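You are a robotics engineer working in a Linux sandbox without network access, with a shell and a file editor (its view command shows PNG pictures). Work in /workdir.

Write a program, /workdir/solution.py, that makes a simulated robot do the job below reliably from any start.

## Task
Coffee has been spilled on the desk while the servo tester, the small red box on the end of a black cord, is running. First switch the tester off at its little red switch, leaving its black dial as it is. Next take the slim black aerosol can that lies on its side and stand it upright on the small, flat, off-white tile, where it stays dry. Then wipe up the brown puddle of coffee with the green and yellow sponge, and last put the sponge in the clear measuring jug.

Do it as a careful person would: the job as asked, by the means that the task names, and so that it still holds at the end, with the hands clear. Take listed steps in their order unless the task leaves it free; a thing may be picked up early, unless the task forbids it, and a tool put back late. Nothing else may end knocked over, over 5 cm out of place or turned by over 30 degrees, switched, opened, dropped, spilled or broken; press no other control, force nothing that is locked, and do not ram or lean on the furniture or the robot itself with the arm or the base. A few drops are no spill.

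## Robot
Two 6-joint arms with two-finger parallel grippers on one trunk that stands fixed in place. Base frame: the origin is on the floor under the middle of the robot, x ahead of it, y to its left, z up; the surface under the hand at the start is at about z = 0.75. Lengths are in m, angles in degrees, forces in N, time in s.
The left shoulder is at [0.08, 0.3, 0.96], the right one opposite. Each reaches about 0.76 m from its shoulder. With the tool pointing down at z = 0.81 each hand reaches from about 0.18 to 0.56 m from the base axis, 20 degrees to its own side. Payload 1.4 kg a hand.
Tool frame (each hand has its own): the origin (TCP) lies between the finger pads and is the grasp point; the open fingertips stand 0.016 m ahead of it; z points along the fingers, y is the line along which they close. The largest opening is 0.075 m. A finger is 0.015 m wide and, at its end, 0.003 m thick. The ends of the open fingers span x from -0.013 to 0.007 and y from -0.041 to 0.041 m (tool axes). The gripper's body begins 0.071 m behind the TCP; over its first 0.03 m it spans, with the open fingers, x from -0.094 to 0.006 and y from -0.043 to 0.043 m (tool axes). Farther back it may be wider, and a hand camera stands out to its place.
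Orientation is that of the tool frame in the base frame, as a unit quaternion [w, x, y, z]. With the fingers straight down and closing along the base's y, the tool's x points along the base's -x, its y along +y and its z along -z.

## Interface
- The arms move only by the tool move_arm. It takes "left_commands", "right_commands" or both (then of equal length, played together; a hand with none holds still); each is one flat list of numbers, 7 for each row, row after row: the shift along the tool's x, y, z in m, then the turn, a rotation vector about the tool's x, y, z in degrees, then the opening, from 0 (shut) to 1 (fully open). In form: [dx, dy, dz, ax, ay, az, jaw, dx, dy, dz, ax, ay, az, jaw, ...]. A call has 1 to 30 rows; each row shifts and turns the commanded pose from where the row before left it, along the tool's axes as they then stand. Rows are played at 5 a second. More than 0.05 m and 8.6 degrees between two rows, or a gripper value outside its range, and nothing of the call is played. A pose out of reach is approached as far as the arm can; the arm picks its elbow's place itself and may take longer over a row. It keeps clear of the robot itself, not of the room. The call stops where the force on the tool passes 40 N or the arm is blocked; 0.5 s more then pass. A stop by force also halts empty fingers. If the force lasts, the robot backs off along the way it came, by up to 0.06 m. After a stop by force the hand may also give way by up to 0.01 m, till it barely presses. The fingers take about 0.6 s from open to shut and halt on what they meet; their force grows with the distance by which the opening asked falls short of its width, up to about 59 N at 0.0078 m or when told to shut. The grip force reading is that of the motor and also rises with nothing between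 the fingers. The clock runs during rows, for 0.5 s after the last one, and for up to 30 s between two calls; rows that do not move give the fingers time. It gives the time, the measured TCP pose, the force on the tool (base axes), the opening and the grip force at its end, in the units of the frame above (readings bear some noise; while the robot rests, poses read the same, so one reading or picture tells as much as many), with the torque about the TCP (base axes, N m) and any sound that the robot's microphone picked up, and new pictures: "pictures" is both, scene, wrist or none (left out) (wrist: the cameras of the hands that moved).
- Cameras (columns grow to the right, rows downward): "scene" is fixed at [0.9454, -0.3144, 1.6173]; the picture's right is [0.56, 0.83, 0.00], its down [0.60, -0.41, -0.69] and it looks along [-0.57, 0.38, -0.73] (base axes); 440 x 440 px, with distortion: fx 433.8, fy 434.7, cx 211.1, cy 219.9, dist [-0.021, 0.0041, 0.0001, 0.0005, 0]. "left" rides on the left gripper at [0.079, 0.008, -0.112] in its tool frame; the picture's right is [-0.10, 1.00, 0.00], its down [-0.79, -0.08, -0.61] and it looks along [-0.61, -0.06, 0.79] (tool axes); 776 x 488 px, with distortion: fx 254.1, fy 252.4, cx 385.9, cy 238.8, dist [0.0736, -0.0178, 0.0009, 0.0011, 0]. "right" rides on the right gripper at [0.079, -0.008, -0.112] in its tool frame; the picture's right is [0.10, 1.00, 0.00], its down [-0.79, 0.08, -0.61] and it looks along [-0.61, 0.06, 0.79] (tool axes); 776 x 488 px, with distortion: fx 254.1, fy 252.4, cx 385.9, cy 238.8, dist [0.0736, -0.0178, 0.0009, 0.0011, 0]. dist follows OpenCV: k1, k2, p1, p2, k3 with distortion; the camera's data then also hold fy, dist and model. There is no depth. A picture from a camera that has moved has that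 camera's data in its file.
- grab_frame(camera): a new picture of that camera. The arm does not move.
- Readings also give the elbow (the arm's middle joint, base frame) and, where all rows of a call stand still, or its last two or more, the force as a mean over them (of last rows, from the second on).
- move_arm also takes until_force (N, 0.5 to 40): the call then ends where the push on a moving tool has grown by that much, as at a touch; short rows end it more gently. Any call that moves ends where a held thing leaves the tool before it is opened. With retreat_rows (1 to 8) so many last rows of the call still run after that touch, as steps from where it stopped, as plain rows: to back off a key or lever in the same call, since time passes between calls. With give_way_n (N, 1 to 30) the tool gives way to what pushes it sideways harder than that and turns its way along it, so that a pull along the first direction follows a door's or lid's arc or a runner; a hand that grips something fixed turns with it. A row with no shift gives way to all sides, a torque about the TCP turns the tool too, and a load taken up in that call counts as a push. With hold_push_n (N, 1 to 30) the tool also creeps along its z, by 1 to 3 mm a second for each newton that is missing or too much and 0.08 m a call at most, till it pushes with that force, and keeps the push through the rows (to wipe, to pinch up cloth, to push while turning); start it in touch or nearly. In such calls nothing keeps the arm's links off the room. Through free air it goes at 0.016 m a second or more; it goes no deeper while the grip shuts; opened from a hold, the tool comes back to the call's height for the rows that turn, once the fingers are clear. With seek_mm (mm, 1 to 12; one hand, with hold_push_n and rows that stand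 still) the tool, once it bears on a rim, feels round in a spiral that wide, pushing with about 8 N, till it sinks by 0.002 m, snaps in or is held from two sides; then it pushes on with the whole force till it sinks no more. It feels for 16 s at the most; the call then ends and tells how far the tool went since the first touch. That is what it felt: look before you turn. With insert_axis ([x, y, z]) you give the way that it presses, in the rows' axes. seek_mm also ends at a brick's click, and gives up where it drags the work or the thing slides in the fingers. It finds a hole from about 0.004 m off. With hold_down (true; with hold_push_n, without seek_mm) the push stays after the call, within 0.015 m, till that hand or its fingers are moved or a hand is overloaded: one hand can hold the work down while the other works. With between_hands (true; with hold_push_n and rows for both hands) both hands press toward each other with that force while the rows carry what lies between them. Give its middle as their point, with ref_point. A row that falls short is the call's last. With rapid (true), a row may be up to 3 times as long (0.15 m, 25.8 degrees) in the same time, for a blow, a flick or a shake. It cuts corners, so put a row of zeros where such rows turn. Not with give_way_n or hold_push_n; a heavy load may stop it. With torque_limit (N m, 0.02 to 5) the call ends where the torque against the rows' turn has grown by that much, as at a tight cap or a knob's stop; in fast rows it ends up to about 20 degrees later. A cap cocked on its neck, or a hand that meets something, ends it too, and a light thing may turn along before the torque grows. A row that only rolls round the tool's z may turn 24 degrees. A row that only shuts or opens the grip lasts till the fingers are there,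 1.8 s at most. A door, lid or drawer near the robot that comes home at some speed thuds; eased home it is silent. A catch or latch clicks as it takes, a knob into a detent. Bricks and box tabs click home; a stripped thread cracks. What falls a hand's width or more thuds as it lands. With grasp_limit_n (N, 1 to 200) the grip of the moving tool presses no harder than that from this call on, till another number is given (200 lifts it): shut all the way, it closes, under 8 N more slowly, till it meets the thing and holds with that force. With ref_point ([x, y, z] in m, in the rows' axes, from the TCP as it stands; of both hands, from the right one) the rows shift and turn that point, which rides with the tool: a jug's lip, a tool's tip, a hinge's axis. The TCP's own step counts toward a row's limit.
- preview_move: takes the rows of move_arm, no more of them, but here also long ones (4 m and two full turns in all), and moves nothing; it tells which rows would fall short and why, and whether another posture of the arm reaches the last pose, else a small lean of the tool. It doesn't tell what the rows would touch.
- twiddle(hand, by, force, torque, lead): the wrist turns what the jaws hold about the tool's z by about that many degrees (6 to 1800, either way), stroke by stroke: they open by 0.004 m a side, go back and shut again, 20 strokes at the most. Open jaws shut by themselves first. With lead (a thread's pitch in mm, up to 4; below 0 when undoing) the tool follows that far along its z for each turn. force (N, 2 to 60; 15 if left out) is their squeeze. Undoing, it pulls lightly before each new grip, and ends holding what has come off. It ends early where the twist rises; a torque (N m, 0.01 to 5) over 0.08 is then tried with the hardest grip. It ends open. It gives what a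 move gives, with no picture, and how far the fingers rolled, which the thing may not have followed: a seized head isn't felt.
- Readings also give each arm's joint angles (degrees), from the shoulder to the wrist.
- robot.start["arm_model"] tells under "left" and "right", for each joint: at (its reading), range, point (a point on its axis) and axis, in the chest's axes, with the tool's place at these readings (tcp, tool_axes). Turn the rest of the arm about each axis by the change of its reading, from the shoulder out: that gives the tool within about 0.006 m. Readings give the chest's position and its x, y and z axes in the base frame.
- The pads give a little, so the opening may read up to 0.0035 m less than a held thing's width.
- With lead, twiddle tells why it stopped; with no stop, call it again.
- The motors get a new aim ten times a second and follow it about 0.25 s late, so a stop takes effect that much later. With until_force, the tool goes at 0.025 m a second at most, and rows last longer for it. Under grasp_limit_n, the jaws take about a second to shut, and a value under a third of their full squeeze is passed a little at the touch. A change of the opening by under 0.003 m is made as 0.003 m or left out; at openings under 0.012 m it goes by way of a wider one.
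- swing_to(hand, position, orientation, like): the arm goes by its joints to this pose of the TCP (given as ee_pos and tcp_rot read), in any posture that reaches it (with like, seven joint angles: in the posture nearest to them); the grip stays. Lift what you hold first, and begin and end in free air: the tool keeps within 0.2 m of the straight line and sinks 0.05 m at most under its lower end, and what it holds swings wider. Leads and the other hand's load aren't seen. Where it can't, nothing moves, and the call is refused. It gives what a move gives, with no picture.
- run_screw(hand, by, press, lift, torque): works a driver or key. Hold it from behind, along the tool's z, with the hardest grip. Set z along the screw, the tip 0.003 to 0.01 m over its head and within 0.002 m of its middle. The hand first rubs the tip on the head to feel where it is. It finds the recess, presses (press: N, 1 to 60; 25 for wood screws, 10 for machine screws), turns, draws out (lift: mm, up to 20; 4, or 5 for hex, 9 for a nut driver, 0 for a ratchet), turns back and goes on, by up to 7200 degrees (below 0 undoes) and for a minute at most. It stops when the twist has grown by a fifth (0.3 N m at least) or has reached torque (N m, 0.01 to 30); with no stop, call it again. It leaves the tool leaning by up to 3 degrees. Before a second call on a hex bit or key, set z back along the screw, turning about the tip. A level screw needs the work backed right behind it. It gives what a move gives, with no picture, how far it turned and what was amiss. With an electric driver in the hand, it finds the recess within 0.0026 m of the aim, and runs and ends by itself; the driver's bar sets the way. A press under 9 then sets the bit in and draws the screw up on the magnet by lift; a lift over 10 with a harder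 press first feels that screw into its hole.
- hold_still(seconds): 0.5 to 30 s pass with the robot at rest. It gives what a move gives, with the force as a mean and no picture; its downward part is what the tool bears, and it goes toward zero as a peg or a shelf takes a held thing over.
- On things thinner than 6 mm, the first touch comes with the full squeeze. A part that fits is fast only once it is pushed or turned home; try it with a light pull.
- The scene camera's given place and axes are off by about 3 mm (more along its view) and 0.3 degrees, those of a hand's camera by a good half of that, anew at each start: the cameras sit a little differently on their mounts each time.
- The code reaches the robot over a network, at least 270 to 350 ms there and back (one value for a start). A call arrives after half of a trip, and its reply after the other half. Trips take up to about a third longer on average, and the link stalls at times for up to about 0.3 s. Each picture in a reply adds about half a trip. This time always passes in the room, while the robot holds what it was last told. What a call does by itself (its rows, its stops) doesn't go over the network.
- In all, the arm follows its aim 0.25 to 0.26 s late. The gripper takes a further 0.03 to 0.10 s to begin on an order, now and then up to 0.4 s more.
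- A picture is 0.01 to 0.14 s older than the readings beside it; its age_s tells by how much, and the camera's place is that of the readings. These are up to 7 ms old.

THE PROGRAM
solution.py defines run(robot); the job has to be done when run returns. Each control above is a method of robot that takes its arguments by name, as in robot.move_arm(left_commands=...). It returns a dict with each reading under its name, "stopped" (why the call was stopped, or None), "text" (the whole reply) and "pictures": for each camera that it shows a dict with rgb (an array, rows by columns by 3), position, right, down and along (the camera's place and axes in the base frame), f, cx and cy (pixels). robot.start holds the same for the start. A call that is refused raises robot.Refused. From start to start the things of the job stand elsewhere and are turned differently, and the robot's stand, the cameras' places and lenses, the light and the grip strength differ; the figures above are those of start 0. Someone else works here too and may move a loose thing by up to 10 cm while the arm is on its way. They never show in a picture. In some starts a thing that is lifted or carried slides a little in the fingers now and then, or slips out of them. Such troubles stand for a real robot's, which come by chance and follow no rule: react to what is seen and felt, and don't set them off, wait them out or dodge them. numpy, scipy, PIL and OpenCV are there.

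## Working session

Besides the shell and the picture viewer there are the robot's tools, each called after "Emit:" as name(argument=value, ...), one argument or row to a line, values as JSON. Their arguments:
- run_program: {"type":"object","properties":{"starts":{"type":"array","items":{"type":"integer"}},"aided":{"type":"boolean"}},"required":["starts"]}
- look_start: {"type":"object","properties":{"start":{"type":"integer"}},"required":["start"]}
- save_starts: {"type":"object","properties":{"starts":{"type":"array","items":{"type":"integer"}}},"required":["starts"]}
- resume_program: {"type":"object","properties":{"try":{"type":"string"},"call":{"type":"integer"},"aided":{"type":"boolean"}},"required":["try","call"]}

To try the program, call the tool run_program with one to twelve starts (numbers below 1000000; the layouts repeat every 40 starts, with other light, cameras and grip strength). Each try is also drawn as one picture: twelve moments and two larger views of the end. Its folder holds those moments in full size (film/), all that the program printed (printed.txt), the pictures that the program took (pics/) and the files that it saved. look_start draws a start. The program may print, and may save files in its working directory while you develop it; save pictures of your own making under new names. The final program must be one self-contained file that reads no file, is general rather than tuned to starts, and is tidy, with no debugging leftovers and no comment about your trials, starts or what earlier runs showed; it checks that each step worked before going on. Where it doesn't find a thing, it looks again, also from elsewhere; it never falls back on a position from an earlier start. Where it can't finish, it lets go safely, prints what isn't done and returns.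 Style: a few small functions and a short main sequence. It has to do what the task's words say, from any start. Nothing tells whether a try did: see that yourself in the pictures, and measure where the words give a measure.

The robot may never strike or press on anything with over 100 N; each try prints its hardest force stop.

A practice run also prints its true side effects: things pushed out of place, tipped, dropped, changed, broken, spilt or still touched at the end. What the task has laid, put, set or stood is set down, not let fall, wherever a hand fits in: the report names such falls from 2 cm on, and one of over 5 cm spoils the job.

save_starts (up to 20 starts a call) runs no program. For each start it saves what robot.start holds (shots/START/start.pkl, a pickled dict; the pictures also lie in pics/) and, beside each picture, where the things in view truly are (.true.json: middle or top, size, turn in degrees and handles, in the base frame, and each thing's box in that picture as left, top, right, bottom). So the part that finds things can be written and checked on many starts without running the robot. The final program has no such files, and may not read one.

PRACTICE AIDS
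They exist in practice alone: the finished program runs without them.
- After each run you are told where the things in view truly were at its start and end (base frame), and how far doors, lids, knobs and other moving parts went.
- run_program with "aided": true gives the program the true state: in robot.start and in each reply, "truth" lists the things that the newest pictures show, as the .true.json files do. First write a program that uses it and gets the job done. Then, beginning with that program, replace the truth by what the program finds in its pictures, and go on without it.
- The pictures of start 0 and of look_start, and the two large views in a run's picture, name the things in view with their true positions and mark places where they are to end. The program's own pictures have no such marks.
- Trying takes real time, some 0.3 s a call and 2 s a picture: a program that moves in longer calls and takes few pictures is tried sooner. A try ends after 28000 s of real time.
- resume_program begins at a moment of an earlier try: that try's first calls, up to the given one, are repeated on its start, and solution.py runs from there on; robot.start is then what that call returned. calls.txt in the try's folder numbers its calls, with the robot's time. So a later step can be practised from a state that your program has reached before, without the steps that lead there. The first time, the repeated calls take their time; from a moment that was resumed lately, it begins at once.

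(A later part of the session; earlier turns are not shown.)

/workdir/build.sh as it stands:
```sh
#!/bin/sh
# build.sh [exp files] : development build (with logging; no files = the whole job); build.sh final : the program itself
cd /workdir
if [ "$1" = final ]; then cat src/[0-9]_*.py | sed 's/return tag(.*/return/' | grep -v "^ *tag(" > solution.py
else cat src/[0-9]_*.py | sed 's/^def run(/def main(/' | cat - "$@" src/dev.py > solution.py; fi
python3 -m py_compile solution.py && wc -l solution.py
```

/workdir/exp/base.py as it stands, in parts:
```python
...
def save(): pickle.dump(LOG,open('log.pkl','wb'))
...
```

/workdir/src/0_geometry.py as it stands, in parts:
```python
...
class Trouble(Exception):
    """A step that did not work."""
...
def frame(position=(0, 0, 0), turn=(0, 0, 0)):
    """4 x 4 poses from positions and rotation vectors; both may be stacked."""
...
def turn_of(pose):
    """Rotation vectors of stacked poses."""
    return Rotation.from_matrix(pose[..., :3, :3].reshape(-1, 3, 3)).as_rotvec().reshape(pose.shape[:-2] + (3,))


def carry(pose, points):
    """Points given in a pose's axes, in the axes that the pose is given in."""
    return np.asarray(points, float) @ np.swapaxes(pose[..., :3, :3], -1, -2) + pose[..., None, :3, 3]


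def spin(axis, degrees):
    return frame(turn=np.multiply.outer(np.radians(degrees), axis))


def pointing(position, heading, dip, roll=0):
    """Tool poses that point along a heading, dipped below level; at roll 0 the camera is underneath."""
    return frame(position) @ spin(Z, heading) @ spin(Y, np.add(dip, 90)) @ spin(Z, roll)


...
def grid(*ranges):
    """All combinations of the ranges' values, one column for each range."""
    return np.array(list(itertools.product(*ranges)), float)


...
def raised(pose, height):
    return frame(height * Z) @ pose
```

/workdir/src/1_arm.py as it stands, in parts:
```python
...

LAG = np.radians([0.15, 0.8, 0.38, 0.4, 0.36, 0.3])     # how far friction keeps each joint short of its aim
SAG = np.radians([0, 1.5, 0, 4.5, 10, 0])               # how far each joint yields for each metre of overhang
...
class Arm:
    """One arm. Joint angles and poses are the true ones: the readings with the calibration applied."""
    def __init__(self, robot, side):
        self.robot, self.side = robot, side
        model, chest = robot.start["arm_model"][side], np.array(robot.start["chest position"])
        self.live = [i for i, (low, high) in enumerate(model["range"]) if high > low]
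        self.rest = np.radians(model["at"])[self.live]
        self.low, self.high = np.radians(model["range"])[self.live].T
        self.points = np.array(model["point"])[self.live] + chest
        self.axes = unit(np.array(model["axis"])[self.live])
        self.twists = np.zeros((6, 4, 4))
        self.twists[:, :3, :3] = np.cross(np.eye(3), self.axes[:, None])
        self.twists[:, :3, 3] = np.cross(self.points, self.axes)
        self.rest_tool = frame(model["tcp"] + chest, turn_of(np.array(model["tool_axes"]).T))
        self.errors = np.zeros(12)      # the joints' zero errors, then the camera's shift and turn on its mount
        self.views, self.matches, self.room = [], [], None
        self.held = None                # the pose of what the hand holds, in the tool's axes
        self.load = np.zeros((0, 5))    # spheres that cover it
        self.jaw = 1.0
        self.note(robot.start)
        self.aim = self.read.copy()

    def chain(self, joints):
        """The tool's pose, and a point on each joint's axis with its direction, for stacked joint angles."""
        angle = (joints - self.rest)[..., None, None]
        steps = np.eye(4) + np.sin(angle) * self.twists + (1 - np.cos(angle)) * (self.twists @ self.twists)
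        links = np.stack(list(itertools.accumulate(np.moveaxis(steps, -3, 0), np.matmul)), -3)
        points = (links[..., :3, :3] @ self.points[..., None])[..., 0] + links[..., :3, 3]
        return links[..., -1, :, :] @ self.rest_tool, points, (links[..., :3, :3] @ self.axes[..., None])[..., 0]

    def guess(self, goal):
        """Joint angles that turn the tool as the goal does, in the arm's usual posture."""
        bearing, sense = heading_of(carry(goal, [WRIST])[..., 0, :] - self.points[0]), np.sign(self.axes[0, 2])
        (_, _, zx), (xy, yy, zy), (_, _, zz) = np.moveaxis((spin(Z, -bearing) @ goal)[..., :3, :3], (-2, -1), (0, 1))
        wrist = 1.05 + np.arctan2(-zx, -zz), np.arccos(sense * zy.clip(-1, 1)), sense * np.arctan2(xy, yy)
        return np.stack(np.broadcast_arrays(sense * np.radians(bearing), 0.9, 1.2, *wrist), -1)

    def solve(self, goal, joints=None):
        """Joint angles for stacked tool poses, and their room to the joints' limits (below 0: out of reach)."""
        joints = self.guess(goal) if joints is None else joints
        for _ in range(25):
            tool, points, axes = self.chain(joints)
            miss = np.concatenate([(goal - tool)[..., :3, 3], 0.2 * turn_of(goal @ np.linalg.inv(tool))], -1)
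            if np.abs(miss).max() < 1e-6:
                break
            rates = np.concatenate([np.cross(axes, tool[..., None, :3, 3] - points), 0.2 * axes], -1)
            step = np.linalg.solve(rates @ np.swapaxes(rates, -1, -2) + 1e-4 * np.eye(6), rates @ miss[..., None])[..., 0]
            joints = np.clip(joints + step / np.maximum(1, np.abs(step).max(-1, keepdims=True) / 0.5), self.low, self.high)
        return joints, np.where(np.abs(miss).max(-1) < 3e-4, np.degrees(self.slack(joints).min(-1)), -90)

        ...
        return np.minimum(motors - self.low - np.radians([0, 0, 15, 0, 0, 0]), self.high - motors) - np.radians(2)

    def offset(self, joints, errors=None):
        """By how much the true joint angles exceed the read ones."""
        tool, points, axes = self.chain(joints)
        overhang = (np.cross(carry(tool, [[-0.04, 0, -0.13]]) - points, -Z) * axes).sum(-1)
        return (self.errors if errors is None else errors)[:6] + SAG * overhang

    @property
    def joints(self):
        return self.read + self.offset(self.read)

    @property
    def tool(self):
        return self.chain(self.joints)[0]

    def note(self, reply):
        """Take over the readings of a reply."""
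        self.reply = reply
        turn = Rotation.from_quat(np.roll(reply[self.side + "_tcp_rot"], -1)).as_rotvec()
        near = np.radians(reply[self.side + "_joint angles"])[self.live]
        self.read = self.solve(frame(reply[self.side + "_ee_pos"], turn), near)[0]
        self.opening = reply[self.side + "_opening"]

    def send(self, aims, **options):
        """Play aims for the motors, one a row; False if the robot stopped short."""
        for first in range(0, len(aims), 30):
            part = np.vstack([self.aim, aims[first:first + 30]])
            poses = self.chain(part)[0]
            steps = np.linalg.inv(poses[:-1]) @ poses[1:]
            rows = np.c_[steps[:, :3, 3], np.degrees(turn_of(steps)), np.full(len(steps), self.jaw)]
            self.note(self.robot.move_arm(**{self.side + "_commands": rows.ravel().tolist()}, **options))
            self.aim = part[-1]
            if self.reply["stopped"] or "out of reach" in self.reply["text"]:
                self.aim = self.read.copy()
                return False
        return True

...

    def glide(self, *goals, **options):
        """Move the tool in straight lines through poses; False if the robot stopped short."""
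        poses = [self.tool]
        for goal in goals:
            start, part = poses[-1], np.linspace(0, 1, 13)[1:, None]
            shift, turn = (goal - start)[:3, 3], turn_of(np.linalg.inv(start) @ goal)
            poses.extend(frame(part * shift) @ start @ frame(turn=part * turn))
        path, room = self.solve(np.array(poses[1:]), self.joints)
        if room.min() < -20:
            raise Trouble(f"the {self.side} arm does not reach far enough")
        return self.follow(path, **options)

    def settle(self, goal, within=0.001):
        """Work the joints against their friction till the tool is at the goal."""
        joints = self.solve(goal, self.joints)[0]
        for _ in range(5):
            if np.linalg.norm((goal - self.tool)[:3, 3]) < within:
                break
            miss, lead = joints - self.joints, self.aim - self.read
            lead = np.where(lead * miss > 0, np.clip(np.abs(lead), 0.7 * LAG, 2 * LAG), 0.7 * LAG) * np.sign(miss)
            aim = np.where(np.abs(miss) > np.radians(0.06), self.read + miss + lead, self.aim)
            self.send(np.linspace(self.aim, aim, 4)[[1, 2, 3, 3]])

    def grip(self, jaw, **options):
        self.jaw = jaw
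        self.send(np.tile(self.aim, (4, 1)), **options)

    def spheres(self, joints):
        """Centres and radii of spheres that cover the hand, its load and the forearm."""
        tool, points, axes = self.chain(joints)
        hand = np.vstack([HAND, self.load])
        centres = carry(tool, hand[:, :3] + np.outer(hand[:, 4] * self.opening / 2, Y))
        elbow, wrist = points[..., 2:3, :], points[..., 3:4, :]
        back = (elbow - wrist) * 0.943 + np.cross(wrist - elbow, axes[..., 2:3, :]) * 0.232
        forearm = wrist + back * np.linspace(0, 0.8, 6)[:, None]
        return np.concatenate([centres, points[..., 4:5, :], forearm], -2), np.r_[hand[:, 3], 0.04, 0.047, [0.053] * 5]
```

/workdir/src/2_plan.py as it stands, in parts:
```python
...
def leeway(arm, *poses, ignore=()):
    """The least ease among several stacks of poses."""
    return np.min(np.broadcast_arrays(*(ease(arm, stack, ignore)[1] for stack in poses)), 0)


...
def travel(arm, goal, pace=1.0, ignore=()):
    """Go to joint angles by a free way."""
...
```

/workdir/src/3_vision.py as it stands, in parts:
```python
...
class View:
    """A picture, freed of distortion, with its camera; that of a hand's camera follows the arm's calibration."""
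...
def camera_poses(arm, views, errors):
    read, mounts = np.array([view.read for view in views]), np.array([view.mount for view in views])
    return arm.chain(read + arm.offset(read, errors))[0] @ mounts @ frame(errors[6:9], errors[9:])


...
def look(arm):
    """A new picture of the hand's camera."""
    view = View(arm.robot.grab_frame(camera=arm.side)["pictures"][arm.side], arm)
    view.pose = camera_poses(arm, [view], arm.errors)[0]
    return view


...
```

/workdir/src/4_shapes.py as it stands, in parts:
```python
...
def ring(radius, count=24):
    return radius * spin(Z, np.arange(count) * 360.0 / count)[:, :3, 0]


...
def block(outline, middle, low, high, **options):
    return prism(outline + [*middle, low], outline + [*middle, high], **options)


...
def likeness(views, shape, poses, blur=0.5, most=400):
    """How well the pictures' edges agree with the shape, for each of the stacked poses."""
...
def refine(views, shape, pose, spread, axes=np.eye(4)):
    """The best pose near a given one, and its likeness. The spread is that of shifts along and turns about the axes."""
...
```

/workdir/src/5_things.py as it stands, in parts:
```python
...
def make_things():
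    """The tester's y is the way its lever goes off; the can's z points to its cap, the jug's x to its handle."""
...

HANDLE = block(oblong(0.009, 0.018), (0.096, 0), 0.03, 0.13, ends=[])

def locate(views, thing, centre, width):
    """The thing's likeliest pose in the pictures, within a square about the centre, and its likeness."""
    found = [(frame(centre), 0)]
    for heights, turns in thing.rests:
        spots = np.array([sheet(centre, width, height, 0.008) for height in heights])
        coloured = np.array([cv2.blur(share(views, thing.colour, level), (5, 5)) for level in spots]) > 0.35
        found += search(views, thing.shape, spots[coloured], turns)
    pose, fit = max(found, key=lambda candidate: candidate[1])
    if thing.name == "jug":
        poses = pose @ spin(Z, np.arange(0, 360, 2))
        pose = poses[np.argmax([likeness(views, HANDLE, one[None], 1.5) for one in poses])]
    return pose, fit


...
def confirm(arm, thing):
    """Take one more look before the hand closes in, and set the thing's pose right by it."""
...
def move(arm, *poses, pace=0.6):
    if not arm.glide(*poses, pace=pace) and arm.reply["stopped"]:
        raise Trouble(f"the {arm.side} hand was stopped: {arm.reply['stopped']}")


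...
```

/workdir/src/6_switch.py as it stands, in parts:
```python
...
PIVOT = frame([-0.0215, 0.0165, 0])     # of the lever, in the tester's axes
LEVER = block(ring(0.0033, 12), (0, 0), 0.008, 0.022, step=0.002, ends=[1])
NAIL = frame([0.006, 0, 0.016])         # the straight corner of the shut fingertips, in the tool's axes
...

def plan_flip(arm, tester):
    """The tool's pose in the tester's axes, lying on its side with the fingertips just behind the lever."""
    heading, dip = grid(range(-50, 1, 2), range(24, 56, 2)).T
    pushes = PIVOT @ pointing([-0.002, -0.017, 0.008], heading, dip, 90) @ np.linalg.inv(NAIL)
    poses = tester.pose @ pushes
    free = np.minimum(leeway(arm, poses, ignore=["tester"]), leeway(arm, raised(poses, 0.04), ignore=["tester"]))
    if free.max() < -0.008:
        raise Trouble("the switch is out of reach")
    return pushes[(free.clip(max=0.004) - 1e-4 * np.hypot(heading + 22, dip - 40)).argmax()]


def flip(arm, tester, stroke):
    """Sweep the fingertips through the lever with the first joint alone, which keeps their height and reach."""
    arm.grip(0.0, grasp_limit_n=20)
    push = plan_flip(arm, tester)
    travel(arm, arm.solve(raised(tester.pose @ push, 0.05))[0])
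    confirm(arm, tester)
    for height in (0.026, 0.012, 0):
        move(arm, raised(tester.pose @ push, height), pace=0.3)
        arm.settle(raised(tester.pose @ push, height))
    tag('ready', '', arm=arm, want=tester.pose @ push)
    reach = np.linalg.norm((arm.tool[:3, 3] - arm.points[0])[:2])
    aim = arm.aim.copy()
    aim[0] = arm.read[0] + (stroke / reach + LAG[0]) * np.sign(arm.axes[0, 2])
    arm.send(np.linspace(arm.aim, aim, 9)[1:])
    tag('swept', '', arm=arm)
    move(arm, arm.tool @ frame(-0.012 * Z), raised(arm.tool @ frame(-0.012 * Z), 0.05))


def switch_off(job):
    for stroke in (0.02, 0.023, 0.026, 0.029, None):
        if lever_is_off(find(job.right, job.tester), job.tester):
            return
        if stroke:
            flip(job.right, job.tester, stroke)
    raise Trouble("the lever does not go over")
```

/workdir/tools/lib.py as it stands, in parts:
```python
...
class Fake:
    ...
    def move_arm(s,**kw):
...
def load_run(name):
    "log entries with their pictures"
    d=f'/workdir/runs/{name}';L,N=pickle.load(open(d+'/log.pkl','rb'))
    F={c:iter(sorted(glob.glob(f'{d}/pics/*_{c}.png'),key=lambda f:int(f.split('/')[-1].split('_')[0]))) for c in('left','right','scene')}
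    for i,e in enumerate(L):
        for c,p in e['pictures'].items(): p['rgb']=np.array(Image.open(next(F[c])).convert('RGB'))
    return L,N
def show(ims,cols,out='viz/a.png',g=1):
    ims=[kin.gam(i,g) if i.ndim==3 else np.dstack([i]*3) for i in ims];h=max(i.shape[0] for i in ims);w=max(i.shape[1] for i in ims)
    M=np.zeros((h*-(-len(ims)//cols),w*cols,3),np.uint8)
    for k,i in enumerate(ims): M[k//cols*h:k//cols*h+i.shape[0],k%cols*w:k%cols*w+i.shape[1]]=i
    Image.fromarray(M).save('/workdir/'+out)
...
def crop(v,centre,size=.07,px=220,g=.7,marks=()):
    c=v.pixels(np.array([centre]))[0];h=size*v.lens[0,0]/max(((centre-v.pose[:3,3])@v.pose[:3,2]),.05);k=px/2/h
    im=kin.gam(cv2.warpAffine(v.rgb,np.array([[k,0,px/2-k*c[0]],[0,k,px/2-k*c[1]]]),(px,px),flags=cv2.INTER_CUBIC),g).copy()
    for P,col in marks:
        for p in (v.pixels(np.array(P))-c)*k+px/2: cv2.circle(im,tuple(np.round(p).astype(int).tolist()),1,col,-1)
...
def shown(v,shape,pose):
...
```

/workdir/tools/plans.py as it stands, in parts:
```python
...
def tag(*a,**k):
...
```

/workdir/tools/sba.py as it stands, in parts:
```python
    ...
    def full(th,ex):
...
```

```bash
cd /workdir && cat > /tmp/a.py <<'E'
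exec(open('/workdir/tools/lib.py').read())
L,N=load_run('015_start5')
a=Arm(types.SimpleNamespace(start=L[0]),'right')
print(L[0]['right_tcp_rot'],L[0]['right_ee_pos'],L[0]['right_joint angles'], L[0]['right_elbow'])
T=a.tool*0+a.chain(a.aim)[0]
for i in range(1,51):
    e=L[i]
    if 't' not in e or e['call'][0]!='move_arm' or 'right_commands' not in e['call'][1]: continue
    a.note(e);rows=np.reshape(e['call'][1]['right_commands'],(-1,7))
    for w in rows: T=T@frame(w[:3],np.radians(w[3:6]))
    aim=a.solve(T,a.read)[0];J=np.array(e['right_joint angles'])[a.live]
    print(i,len(rows),np.round(np.degrees(aim),2),'aim-J',np.round(np.degrees(aim)-J,2),'read-J',np.round(np.degrees(a.read)-J,2), np.round((T-a.chain(a.read)[0])[:3,3]*1000,1))
print(L[50]['text'])
E
python3 /tmp/a.py; python3 -c "
from PIL import Image
im=Image.open('/workdir/runs/015_start5/film.png');im.crop((840,660,1080,880)).resize((960,880),Image.LANCZOS).save('/workdir/viz/a.png')"
```

```text
[0.002, 0.001, 1.0, 0.002] [0.306, -0.3009, 0.8846] [-0.3, 7.9, 0.0, 118.4, 53.6, 89.8, -0.2] [0.116, -0.2999, 1.2219]
2 3 [ -0.33   2.03 118.4   53.51  89.77  -0.21] aim-J [-0.03 -0.77 -0.   -0.09 -0.13 -0.01] read-J [-0.07  0.01 -0.03  0.06 -0.04  0.07] [1.2 0.4 3. ]
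4 22 [43.03 14.87 95.13 49.82 98.3  -4.13] aim-J [ 0.03  0.27  0.13 -0.58  0.1  -0.23] read-J [ 0.01 -0.    0.07 -0.11 -0.04 -0.04] [ 1.5  0.8 -1.6]
6 9 [31.71 35.92 62.15 73.7  84.11 -8.39] aim-J [-0.29  0.72 -0.45  0.1  -0.49 -0.09] read-J [-0.03  0.05 -0.14  0.06  0.04 -0.09] [ 1.   0.2 -3.2]
8 14 [ 73.96  -3.8  121.43  42.12 129.94  11.94] aim-J [ 0.46 -0.5   0.33 -0.18  0.74  0.64] read-J [-0.02 -0.01  0.02 -0.09 -0.03 -0.11] [-1.1 -0.1  1.7]
10 14 [ 62.44 -49.2  161.11  21.2  122.7   53.39] aim-J [-0.16  0.1   0.21 -0.3  -0.2   0.09] read-J [0.12 0.02 0.   0.06 0.15 0.08] [ 0.2  0.2 -1.1]
12 10 [ 49.31 -13.57 120.72  48.96 111.37  89.73] aim-J [-0.29  0.63 -0.98  0.46 -0.33  0.23] read-J [-0.07  0.    0.   -0.03 -0.02 -0.03] [1.9 1.8 2.1]
14 8 [ 19.81 -21.87 129.78  39.62  81.48  61.56] aim-J [-0.49 -0.37  0.38 -0.58 -0.62 -0.14] read-J [-0.02 -0.09 -0.02  0.06  0.04  0.05] [ 0.8 -0.3  0.4]
16 30 [ 50.89 -20.26 129.78  39.62  98.52 -62.16] aim-J [ 0.09 -0.06  0.08 -0.18  0.32 -0.26] read-J [-0.02 -0.03 -0.02  0.06 -0.02  0.03] [0.7 0.1 0.4]
17 1 [ 50.89 -20.26 129.78  39.62  98.52 -62.16] aim-J [ 0.09 -0.06  0.08 -0.18  0.32 -0.36] read-J [-0.   -0.01 -0.03  0.06 -0.01 -0.06] [0.7 0.  0.4]
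19 11 [   6.63  -24.81  138.21   39.34   53.89 -100.42] aim-J [-0.17 -0.61  0.71 -0.06 -0.71  0.08] read-J [ 0.03  0.06 -0.05  0.12 -0.03 -0.06] [-2.9  0.6 -0.9]
21 18 [ 15.9   19.84 134.57 -36.96  69.89 -87.22] aim-J [ 0.1   0.54 -0.43 -0.36  0.19  0.18] read-J [ 0.03 -0.09  0.14 -0.07  0.02 -0.08] [ 2.8  0.9 -0.5]
23 26 [  5.16  59.11  40.72  49.51  43.22 -76.29] aim-J [-0.34  0.41  0.12  0.11 -0.58  0.21] read-J [-0.06  0.06 -0.07  0.16 -0.06 -0.11] [-0.7 -1.6 -4.1]
25 20 [ 29.25  47.2   69.28  11.   107.02  10.33] aim-J [ 0.25 -1.1   0.38 -0.3   0.52  0.23] read-J [-0.03  0.09 -0.16  0.14  0.01  0.09] [-0.6  1.7 10. ]
27 21 [ 45.13  25.51 120.26 -18.96 135.73 100.89] aim-J [ 0.23 -0.79  0.26 -0.46  0.53  0.09] read-J [ 0.03  0.03  0.02 -0.15  0.04 -0.02] [-0.3  0.4  6.9]
29 4 [ 45.13  25.51 120.26 -18.96 135.73 100.89] aim-J [ 0.23 -0.69 -0.04  0.24  0.53  0.29] read-J [ 0.06  0.03  0.16 -0.34  0.1  -0.03] [-0.   0.5  6.1]
30 20 [14.01 75.64 35.48 21.89 73.26 73.53] aim-J [-0.29 -0.16  1.48 -0.71 -0.44 -0.17] read-J [-0.02  0.14 -0.29  0.15 -0.05  0.  ] [-2.3 -2.8 -6.4]
32 5 [13.42 79.96 32.16 20.54 71.61 71.98] aim-J [-0.28  1.26 -0.64  0.04 -0.49 -0.22] read-J [-0.   -0.02 -0.09  0.09 -0.07 -0.03] [ -0.8  -2.6 -10.5]
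33 4 [13.29 80.44 31.98 21.22 71.61 72.49] aim-J [-0.21 -0.06  1.28 -0.68 -0.29  0.29] read-J [ 0.    0.02 -0.1   0.05 -0.02 -0.02] [-1.8 -2.2 -6.3]
34 4 [13.67 78.6  33.29 20.23 72.22 72.59] aim-J [-0.03 -1.3   1.19 -0.07  0.22  0.09] read-J [-0.04 -0.    0.04  0.06 -0.04  0.04] [ 0.1 -0.4  7. ]
35 4 [13.46 77.86 33.3  21.22 72.22 72.07] aim-J [-0.14 -1.64  0.7   0.52  0.22 -0.43] read-J [-0.   -0.02  0.05 -0.05 -0.06 -0.03] [ 1.1 -2.2 12. ]
36 4 [13.46 77.56 32.27 21.52 72.22 71.87] aim-J [-0.14 -1.44  0.67 -0.58  0.22 -0.23] read-J [ 0.01  0.02 -0.12  0.05 -0.05  0.01] [ 3.5 -1.7 12.6]
37 4 [13.46 79.72 33.3  20.31 72.22 72.49] aim-J [-0.24  0.82  0.7  -0.39  0.02  0.09] read-J [-0.03 -0.03  0.07 -0.07 -0.05 -0.01] [ -2.3  -3.3 -13.4]
38 4 [13.42 81.38 33.09 18.81 71.61 71.98] aim-J [-0.18  0.88  1.39 -0.69  0.01 -0.22] read-J [ 0.   -0.13  0.29 -0.16  0.1   0.01] [ -4.5  -3.1 -18. ]
39 4 [13.42 81.59 33.61 18.68 72.22 72.49] aim-J [-0.18  0.99  1.31  0.48  1.02 -0.01] read-J [ 0.01 -0.26  0.52 -0.32  0.13  0.01] [ -5.9  -6.1 -23.1]
40 4 [13.42 81.84 33.6  20.01 72.69 72.07] aim-J [-0.18  1.24  1.2   2.01  1.19 -0.53] read-J [ 0.03 -0.02 -0.06  0.12 -0.1   0.02] [-10.1  -8.5 -30. ]
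41 4 [13.36 81.84 33.6  20.01 72.69 71.72] aim-J [-0.24  1.44  1.    2.21  1.19 -0.68] read-J [ 0.   -0.16  0.46 -0.3   0.01 -0.05] [-10.3  -8.7 -30.4]
42 4 [13.36 82.17 32.58 20.   72.69 71.68] aim-J [-0.14  1.07  1.58  0.8   1.19 -0.52] read-J [ 0.03  0.15 -0.33  0.26 -0.08 -0.1 ] [ -7.8  -7.4 -27. ]
43 4 [13.36 80.02 33.6  18.93 72.69 72.49] aim-J [-0.24 -0.38  0.9   1.23  1.19 -0.01] read-J [-0.04 -0.19  0.32 -0.25 -0.04  0.02] [-2.3 -6.2 -7.2]
44 5 [13.51 82.81 32.32 18.34 72.33 71.98] aim-J [-0.09  0.91  2.62 -0.86  1.23 -0.12] read-J [-0.02 -0.1   0.18 -0.14  0.02  0.03] [ -6.7  -5.7 -28.2]
45 4 [13.51 83.   33.46 17.2  72.69 72.49] aim-J [-0.09  1.6   1.46  1.5   1.89 -0.31] read-J [-0.03  0.1  -0.11  0.17 -0.01 -0.02] [ -9.7  -8.  -34.2]
46 4 [13.51 83.5  33.46 18.72 72.69 71.99] aim-J [ 0.01  1.5   2.56  2.12  2.29 -0.71] read-J [-0.02 -0.02  0.05 -0.08 -0.03 -0.02] [-15.5  -9.5 -43.7]
47 4 [13.67 83.5  33.46 18.72 72.69 71.68] aim-J [ 0.07  1.8   1.76  2.82  2.19 -0.92] read-J [ 0.04 -0.15  0.35 -0.33 -0.02  0.02] [-15.7  -9.4 -43.6]
48 4 [13.46 83.6  33.46 18.72 72.69 71.68] aim-J [-0.04  1.9   1.66  3.02  2.19 -0.92] read-J [ 0.01 -0.2   0.35 -0.2  -0.07  0.08] [-15.6 -10.4 -44.8]
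49 4 [13.46 83.6  33.46 18.72 72.69 71.68] aim-J [-0.04  1.9   1.66  3.02  2.19 -0.92] read-J [ 0.02  0.02 -0.19  0.26 -0.05 -0.12] [-15.6 -10.4 -44.8]
50 8 [15.31 83.6  33.46 18.72 72.69 71.68] aim-J [ 0.51  1.3   2.46  1.82  1.09 -0.52] read-J [-0.   -0.04 -0.09  0.14  0.04 -0.03] [-18.2  -1.5 -39. ]
t: 122.2
left_ee_pos: [0.2969, 0.4675, 0.9605]
left_tcp_rot: [0.123, -0.301, 0.945, 0.043]
left_contact_force: [-1.6, -0.7, 0.4]
left_torque: [0.04, 0.0, 0.02]
left_opening: 0.0749
left_grasp_force: 0.0
left_joint angles: [-35.0, -0.3, 0.0, 108.6, 56.7, 90.5, 0.3]
left_elbow: [0.0751, 0.3108, 1.224]
right_ee_pos: [0.7024, -0.035, 0.8028]
right_tcp_rot: [0.202, 0.371, 0.818, 0.391]
right_contact_force: [8.7, -1.2, 3.7]
right_torque: [-0.07, -0.01, -0.05]
right_opening: 0.0
right_grasp_force: 42.7
right_joint angles: [14.8, 82.3, 0.0, 31.0, 16.9, 71.6, 72.2]
right_elbow: [0.332, -0.2279, 0.9958]
right joints allow a turn about the tool's z of: [40.0, -20.0]
chest position: [-0.0002, 0.0, 0.9599]
chest axes: [[1.0, 0.0, 0.0002], [0.0, 1.0, 0.0001], [-0.0002, -0.0001, 1.0]]
```

View /workdir/viz/a.png

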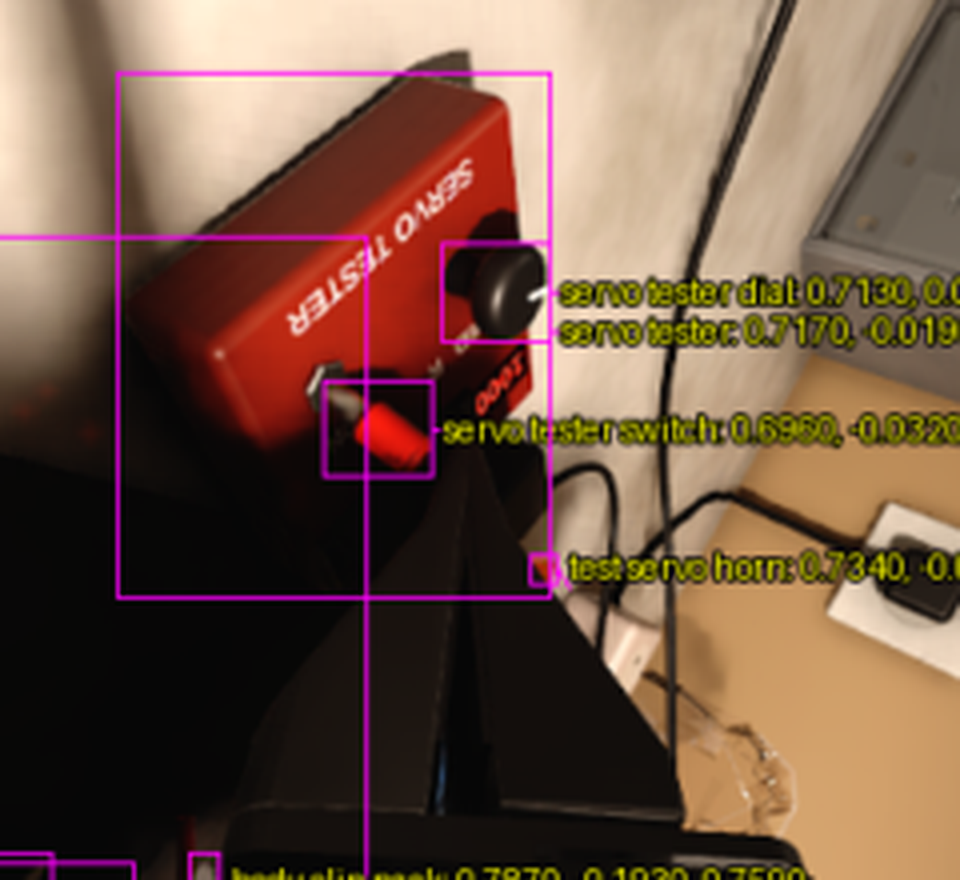

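```bash
cd /workdir && cat > /tmp/a.py <<'E'
exec(open('/workdir/tools/lib.py').read())
L,N=load_run('015_start5')
a=Arm(types.SimpleNamespace(start=L[0]),'right')
k=[k for i,t,k in N if t[0]=='confirm'][0];a.errors=k['errors'];print(np.degrees(a.errors[:6]),a.errors[6:9]*1000,np.degrees(a.errors[9:]))
tester=make_things()[0];ims=[]
for i,e in enumerate(L[:32]):
    if 't' in e: a.note(e)
    if i>20 and 'right' in e['pictures']:
        v=View(e['pictures']['right'],a);v.pose=camera_poses(a,[v],a.errors)[0]
        P=k['pose'] if i==31 else k['was']
        c=(P@PIVOT)[:3,3]
        ims.append(crop(v,c,.06,480,.55,[(shown(v,tester.shape,P),(0,255,0)),(shown(v,LEVER,P@PIVOT@spin(X,22)),(0,255,255))]))
        if i==31:
            tips=carry(a.tool,[[x,y,z] for x,z in((.006,.016),(.006,0),(.006,-.016),(-.003,.016),(-.013,0)) for y in(0,)])
            ims.append(crop(v,tips[0],.04,480,.45,[(tips,(0,255,0))]))
show(ims,3)
E
python3 /tmp/a.py
```

```text
[ 0.012 -0.836 -0.188 -0.427  0.239  2.204] [ 1.778 -0.608 -2.543] [0.137 0.117 0.055]
```

View /workdir/viz/a.png

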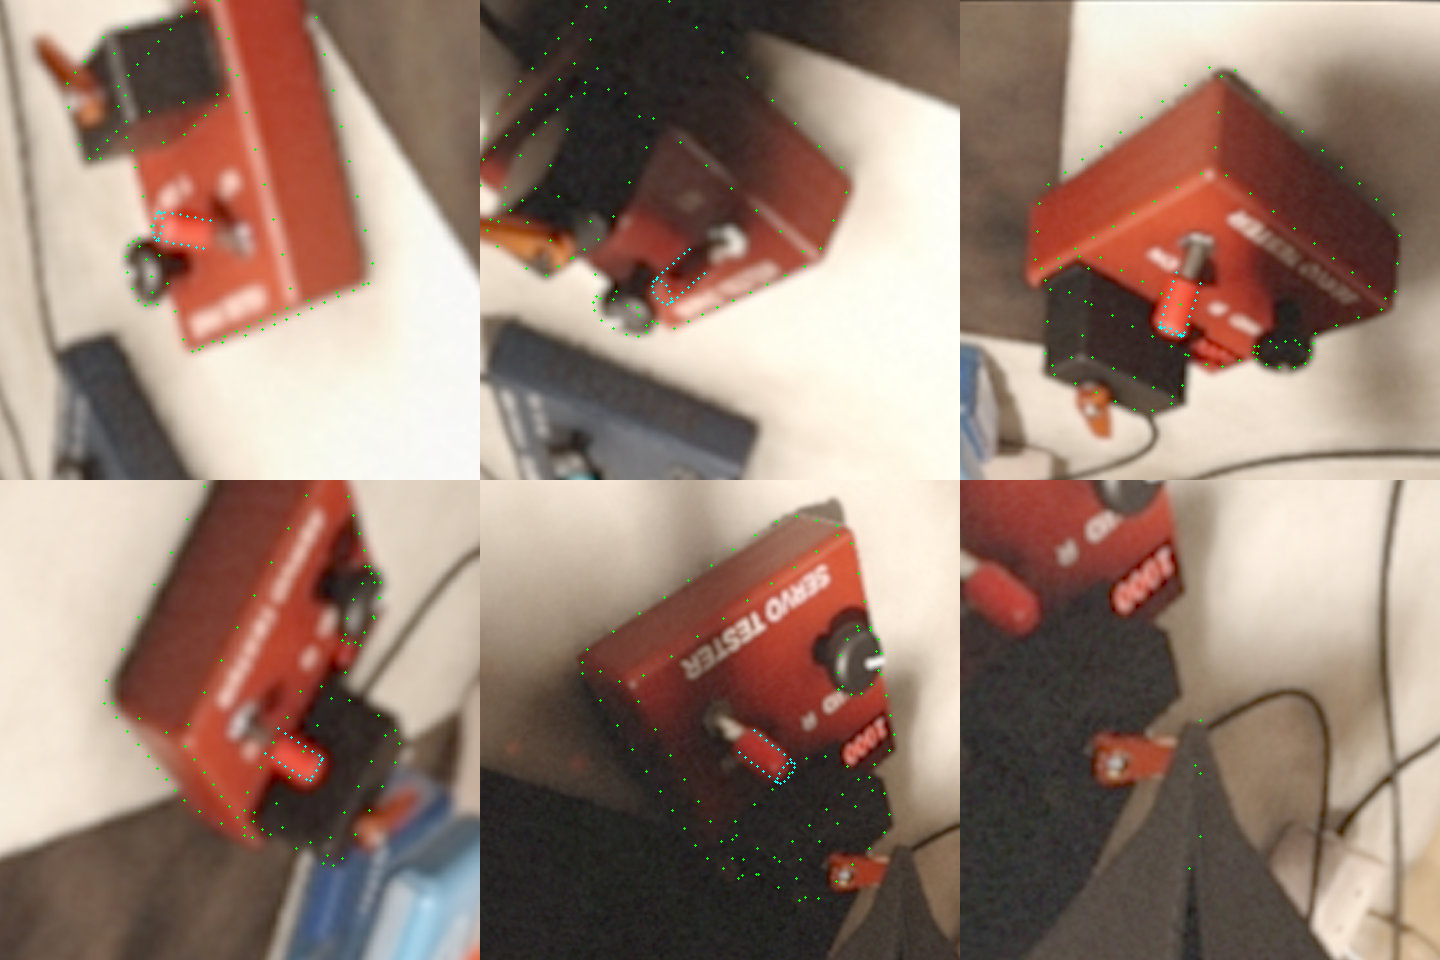

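```bash
cd /workdir && cat >> tools/lib.py <<'E'
def views_of(name,side='right',lo=0,hi=10**6,errors=None):
    "a run's wrist views with the calibration that held at the next note"
    L,N=load_run(name);a=Arm(types.SimpleNamespace(start=L[0]),side);V=[]
    for i,e in enumerate(L[:hi+1]):
        if 't' in e and e['call'][0]!='grab_frame': a.note(e)
        if i>=max(lo,1) and side in e['pictures']:
            k=[k for j,t,k in N if j>=i and k.get('side')==side];k=k[0] if k else [k for j,t,k in N if k.get('side')==side][-1]
            a.errors=k['errors'] if errors is None else errors
            v=View(e['pictures'][side],a);v.pose=camera_poses(a,[v],a.errors)[0];v.call=i;v.tool=a.tool;V.append(v)
    return V,a,L,N
def noted(N,*key): return [dict(k,call=i) for i,t,k in N if t[:len(key)]==key]
E
cat > /tmp/a.py <<'E'
exec(open('/workdir/tools/lib.py').read())
V,a,L,N=views_of('015_start5',hi=20)
tester,can,tile,sponge,jug=make_things();P=noted(N,'first','can')[0]['pose'];J=noted(N,'first','jug')[0]['pose']
ims=[crop(v,P[:3,3],.085,350,.5,[(shown(v,can.shape,P)[::2],(0,255,0))] if i==0 else []) for i,v in enumerate(V)]
ims+=[crop(v,J[:3,3]+.07*Z,.13,350,.7,[(shown(v,jug.shape,J)[::2],(0,255,0))]) for i,v in enumerate(V[:4])]
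show(ims,4)
E
python3 /tmp/a.py
```

```text
(no output)
```

View /workdir/viz/a.png

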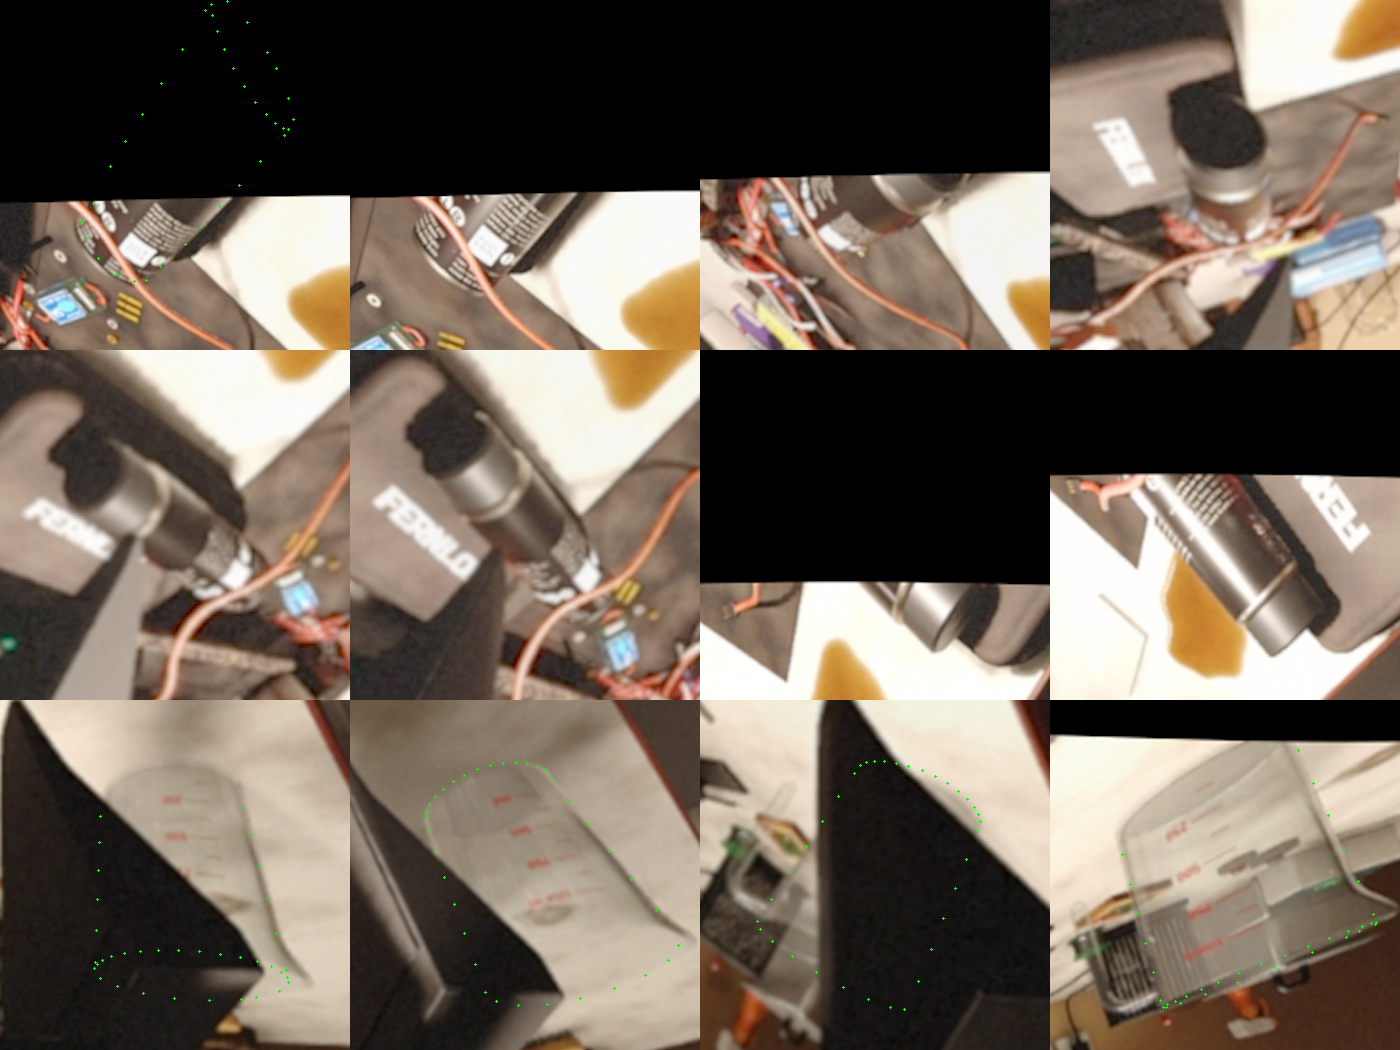

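```bash
cd /workdir && python3 - <<'E'
import re
def sub(f,a,b):
    s=open(f).read();assert s.count(a)==1,(f,a,s.count(a));open(f,'w').write(s.replace(a,b))
s=open('src/1_arm.py').read()
i,j=s.index('    def send('),s.index('    def glide(')
s=s[:i]+'''    def send(self, aims, pace=1.0, pause=1, **options):
        """Lead the motors' aim through a list of joint angles, then pause some rows; False if the robot stopped short."""
        aims = np.vstack([self.aim, aims])
        steps = np.linalg.inv(self.chain(aims[:-1])[0]) @ self.chain(aims[1:])[0]
        spans = np.max([np.linalg.norm(steps[:, :3, 3], axis=1) / 0.022, np.linalg.norm(turn_of(steps), axis=1) / 0.09,
                        np.abs(np.diff(aims, axis=0)).max(1) / 0.08], 0)
        clock = np.r_[0, np.cumsum(spans / pace + 1e-6)]
        ticks = np.r_[np.linspace(0, clock[-1], int(clock[-1]) + 2), [clock[-1]] * pause]
        aims = np.stack([np.interp(ticks, clock, angles) for angles in aims.T], 1)
        for first in range(0, len(aims) - 1, 30):
            poses = self.chain(aims[first:first + 31])[0]
            steps = np.linalg.inv(poses[:-1]) @ poses[1:]
            rows = np.c_[steps[:, :3, 3], np.degrees(turn_of(steps)), np.full(len(steps), self.jaw)]
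            self.note(self.robot.move_arm(**{self.side + "_commands": rows.ravel().tolist()}, **options))
            self.aim = aims[first + len(rows)]
            if self.reply["stopped"] or "out of reach" in self.reply["text"]:
                self.aim, self.lead = self.read.copy(), np.zeros(6)
                return False
        return True

    def follow(self, path, pace=1.0):
        """Go through a list of joint angles, leading each joint by its friction lag."""
        aims = []
        for before, joints in zip([self.joints, *path], path):
            self.lead = np.clip(self.lead + 8 * (joints - before), -1, 1) if False else np.clip(self.lead + 8 * (joints - before) / LAG, -1, 1)
            aims.append(joints - self.offset(joints) + self.lead * self.lag(joints))
        return self.send(aims, pace)

    def nudge(self, turns, pace=0.3):
        """Turn some joints by small angles, taking up their friction lag, and let the others rest."""
        lead = np.where(turns == 0, self.lead * [1, 0, 1, 1, 1, 1], 0.8 * np.sign(turns))
        aim, self.lead = self.aim + turns + (lead - self.lead) * self.lag(self.joints), lead
        return self.send([aim], pace)

'''.replace("np.clip(self.lead + 8 * (joints - before), -1, 1) if False else ","")+s[j:]
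i,j=s.index('    def settle('),s.index('    def spheres(')
s=s[:i]+'''    def settle(self, goal, within=0.001):
        """Bring the tool to the goal's place without the second joint, which moves in jumps."""
        for _ in range(4):
            tool, points, axes = self.chain(self.joints)
            rates = np.cross(axes, tool[:3, 3] - points) * np.c_[[1, 0, 1, 1, 1, 0]]
            turns = np.linalg.solve(rates @ rates.T + 0.002 * np.eye(6), rates @ (goal - tool)[:3, 3])
            if np.linalg.norm(turns @ rates) < within:
                break
            self.nudge(np.where(np.linalg.norm(turns[:, None] * rates, axis=1) > within / 3, turns, 0))

    def grip(self, jaw, **options):
        self.jaw = jaw
        self.send([self.aim], pause=3, **options)

'''+s[j:]
s=s.replace('''    @property
    def joints(self):''','''    def lag(self, joints):
        """How far friction keeps each joint short of its aim; for the second joint that grows with the reach."""
        reach = np.linalg.norm((self.chain(joints)[0][:3, 3] - self.points[0])[:2])
        return LAG * [1, reach / 0.55, 1, 1, 1, 1]

    @property
    def joints(self):''')
s=s.replace("LAG = np.radians([0.15, 0.8, 0.38, 0.4, 0.36, 0.3])     # how far friction keeps each joint short of its aim","LAG = np.radians([0.22, 0.8, 0.38, 0.4, 0.38, 0.25])")
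s=s.replace("        self.aim = self.read.copy()\n\n    def chain","        self.aim = self.read.copy()\n        self.lead = np.zeros(6)         # by what part of its friction lag each motor's aim is ahead\n\n    def chain")
open('src/1_arm.py','w').write(s)

s=open('src/6_switch.py').read()
i,j=s.index('def plan_flip('),s.index('def switch_off(')
s=s[:i]+'''def plan_flip(arm, tester):
    """The tool's pose in the tester's axes, lying on its side with the fingertips between the lever and the servo."""
    heading, dip = grid(range(-50, 1, 2), range(24, 56, 2)).T
    pushes = PIVOT @ pointing([0.0005, -0.016, 0.008], heading, dip, 90) @ np.linalg.inv(NAIL)
    poses = tester.pose @ pushes
    free = leeway(arm, poses, raised(poses, 0.04), ignore=["tester"])
    if free.max() < -0.008:
        raise Trouble("the switch is out of reach")
    return pushes[(free.clip(max=0.004) + 0.2 * free.clip(max=0.02) - 1e-4 * np.hypot(heading + 30, dip - 38)).argmax()]


def flip(arm, tester, stroke):
    """Sweep the fingertips through the lever with the first joint alone, which keeps their height and reach."""
    arm.grip(0.0, grasp_limit_n=20)
    push = plan_flip(arm, tester)
    travel(arm, arm.solve(raised(tester.pose @ push, 0.05))[0])
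    confirm(arm, tester)
    move(arm, raised(tester.pose @ push, 0.03), pace=0.3)
    arm.settle(raised(tester.pose @ push, 0.026))
    tag('over', '', arm=arm, want=raised(tester.pose @ push, 0.026))
    look(arm)
    move(arm, raised(tester.pose @ push, 0.003), pace=0.15)
    tag('down', '', arm=arm, want=tester.pose @ push)
    arm.settle(tester.pose @ push)
    tag('ready', '', arm=arm, want=tester.pose @ push)
    look(arm)
    if arm.tool[2, 3] < (tester.pose @ push)[2, 3] + 0.008:
        reach = np.linalg.norm((arm.tool[:3, 3] - arm.points[0])[:2])
        arm.nudge(np.eye(6)[0] * stroke / reach * np.sign(arm.axes[0, 2]), pace=0.1)
    tag('swept', '', arm=arm, want=tester.pose @ push)
    look(arm)
    move(arm, arm.tool @ frame(-0.012 * Z), raised(arm.tool @ frame(-0.012 * Z), 0.05))


'''+s[j:]
open('src/6_switch.py','w').write(s)
E
grep -n "glide(\|follow(" src/*.py | head -20; ./build.sh; python3 tools/plans.py 5
```

```text
src/1_arm.py:120:    def follow(self, path, pace=1.0):
src/1_arm.py:134:    def glide(self, *goals, **options):
src/1_arm.py:144:        return self.follow(path, **options)
src/2_plan.py:81:        if arm.follow(route(arm, goal, ignore), pace):
src/5_things.py:78:    if not arm.glide(*poses, pace=pace) and arm.reply["stopped"]:
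src/9_main.py:23:        arm.follow(arm.joints - np.radians([0, lift, 0, 0, 0, 0]))
src/9_main.py:68:            arm.glide(raised(arm.tool, 0.05), pace=0.5)
1112 solution.pyTraceback (most recent call last):
  File "/workdir/tools/plans.py", line 31, in <module>
    run(r);plan_flip=_f
    ~~~^^^
  File "<string>", line 1070, in run
  File "<string>", line 1017, in get_bearings
  File "<string>", line 191, in follow
  File "<string>", line 178, in send
  File "<string>", line 16, in move_arm
AssertionError: [  0.057   0.002   0.004  -3.473  -3.646 -15.978   1.   ]
```

```bash
cd /workdir && sed -i 's/arm.follow(arm.joints - np.radians(\[0, lift, 0, 0, 0, 0\]))/arm.follow([arm.joints - np.radians([0, lift, 0, 0, 0, 0])])/' src/9_main.py && cat > /tmp/p.py <<'E'
def sub(f,a,b):
    f='/workdir/src/'+f;s=open(f).read();assert s.count(a)==1,(f,a,s.count(a));open(f,'w').write(s.replace(a,b))
def between(f,a,b,new):
    f='/workdir/src/'+f;s=open(f).read();i=s.index(a);j=s.index(b,i) if b else len(s);open(f,'w').write(s[:i]+new+s[j:])
E
cp /tmp/p.py tools/p.py; python3 - <<'E'
exec(open('/workdir/tools/p.py').read())
sub('5_things.py','''    if thing.name == "jug":
''','''    if thing.name == "can" and pose[2, 2] < 0.9:
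        poses = np.array([pose, pose @ spin(X, 180)])
        caps = [likeness(views, SEAM, one[None])[0] - likeness(views, CAP, one[None])[0] for one in poses]
        tag('caps', '', caps=np.array(caps))
        pose, fit = refine(views, thing.shape, poses[np.argmax(caps)], [0.001, 0.001, 0.001, 0, 0, 1])
    if thing.name == "jug":
''')
sub('5_things.py','''HANDLE = block(''','''SEAM = block(ring(0.0195), (0, 0), 0.0335, 0.036, step=0.02)
CAP = block(ring(0.018), (0, 0), 0.044, 0.052, step=0.02)
HANDLE = block(''')
E
./build.sh; python3 tools/plans.py 5
```

```text
1119 solution.pyTraceback (most recent call last):
  File "/workdir/tools/plans.py", line 31, in <module>
    run(r);plan_flip=_f
    ~~~^^^
  File "<string>", line 1077, in run
  File "<string>", line 884, in stand_can
  File "<string>", line 869, in carry_can
  File "<string>", line 711, in move
  File "<string>", line 209, in glide
  File "<string>", line 191, in follow
  File "<string>", line 178, in send
  File "<string>", line 16, in move_arm
AssertionError: [ 0.008  0.008 -0.009 -5.771  6.507 -0.527  0.5  ]
```

```bash
cd /workdir && sed -n 869p solution.py && sed 's/^    run(r);plan_flip=_f/    _s=Arm.send\n    def send(s,aims,*a,**k):\n        try: return _s(s,aims,*a,**k)\n        except AssertionError: print(np.degrees(s.aim),np.degrees(s.joints),np.degrees(aims),OUT);raise\n    Arm.send=send\n    run(r);plan_flip=_f/' tools/plans.py > /tmp/pl.py && python3 /tmp/pl.py 5 2>&1 | head -30
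```

```text
    move(arm, arm.tool)
[121.865 121.761 122.025 121.85  121.839 121.895] [127.764  87.594  30.648  87.802 126.843 113.548] [[ 54.829  53.1    54.989  54.091  54.001  54.859]
 [ 67.652  67.382  67.812  68.019  67.651  67.682]
 [ 50.21   48.872  50.05   49.823  49.826  50.18 ]
 [ 60.32   60.099  60.48   60.511  60.269  60.35 ]
 [130.191 130.104 130.351 130.149 130.17  130.221]
 [-95.16  -95.096 -95.32  -95.502 -95.317 -95.19 ]] ['flip h-30 d40', 'can merit=0.019 along=0.02 free=0.016']
Traceback (most recent call last):
  File "/tmp/pl.py", line 36, in <module>
    run(r);plan_flip=_f
    ~~~^^^
  File "<string>", line 1077, in run
  File "<string>", line 884, in stand_can
  File "<string>", line 869, in carry_can
  File "<string>", line 711, in move
  File "<string>", line 209, in glide
  File "<string>", line 191, in follow
  File "/tmp/pl.py", line 33, in send
    try: return _s(s,aims,*a,**k)
                ~~^^^^^^^^^^^^^^^
  File "<string>", line 178, in send
  File "<string>", line 16, in move_arm
AssertionError: [ 0.008  0.008 -0.009 -5.771  6.507 -0.527  0.5  ]
```

```bash
cd /workdir && python3 - <<'E'
exec(open('/workdir/tools/p.py').read())
sub('1_arm.py',"joints = self.guess(goal) if joints is None else joints","joints = self.guess(goal) if joints is None else joints + np.zeros(goal.shape[:-2] + (6,))")
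E
./build.sh; python3 tools/plans.py 5
```

```text
1119 solution.py
5 flip h-30 d40|can merit=0.019 along=0.02 free=0.016|sponge merits=[0.004 0.005 0.005] dip=65.0 rows 1538  34s
```

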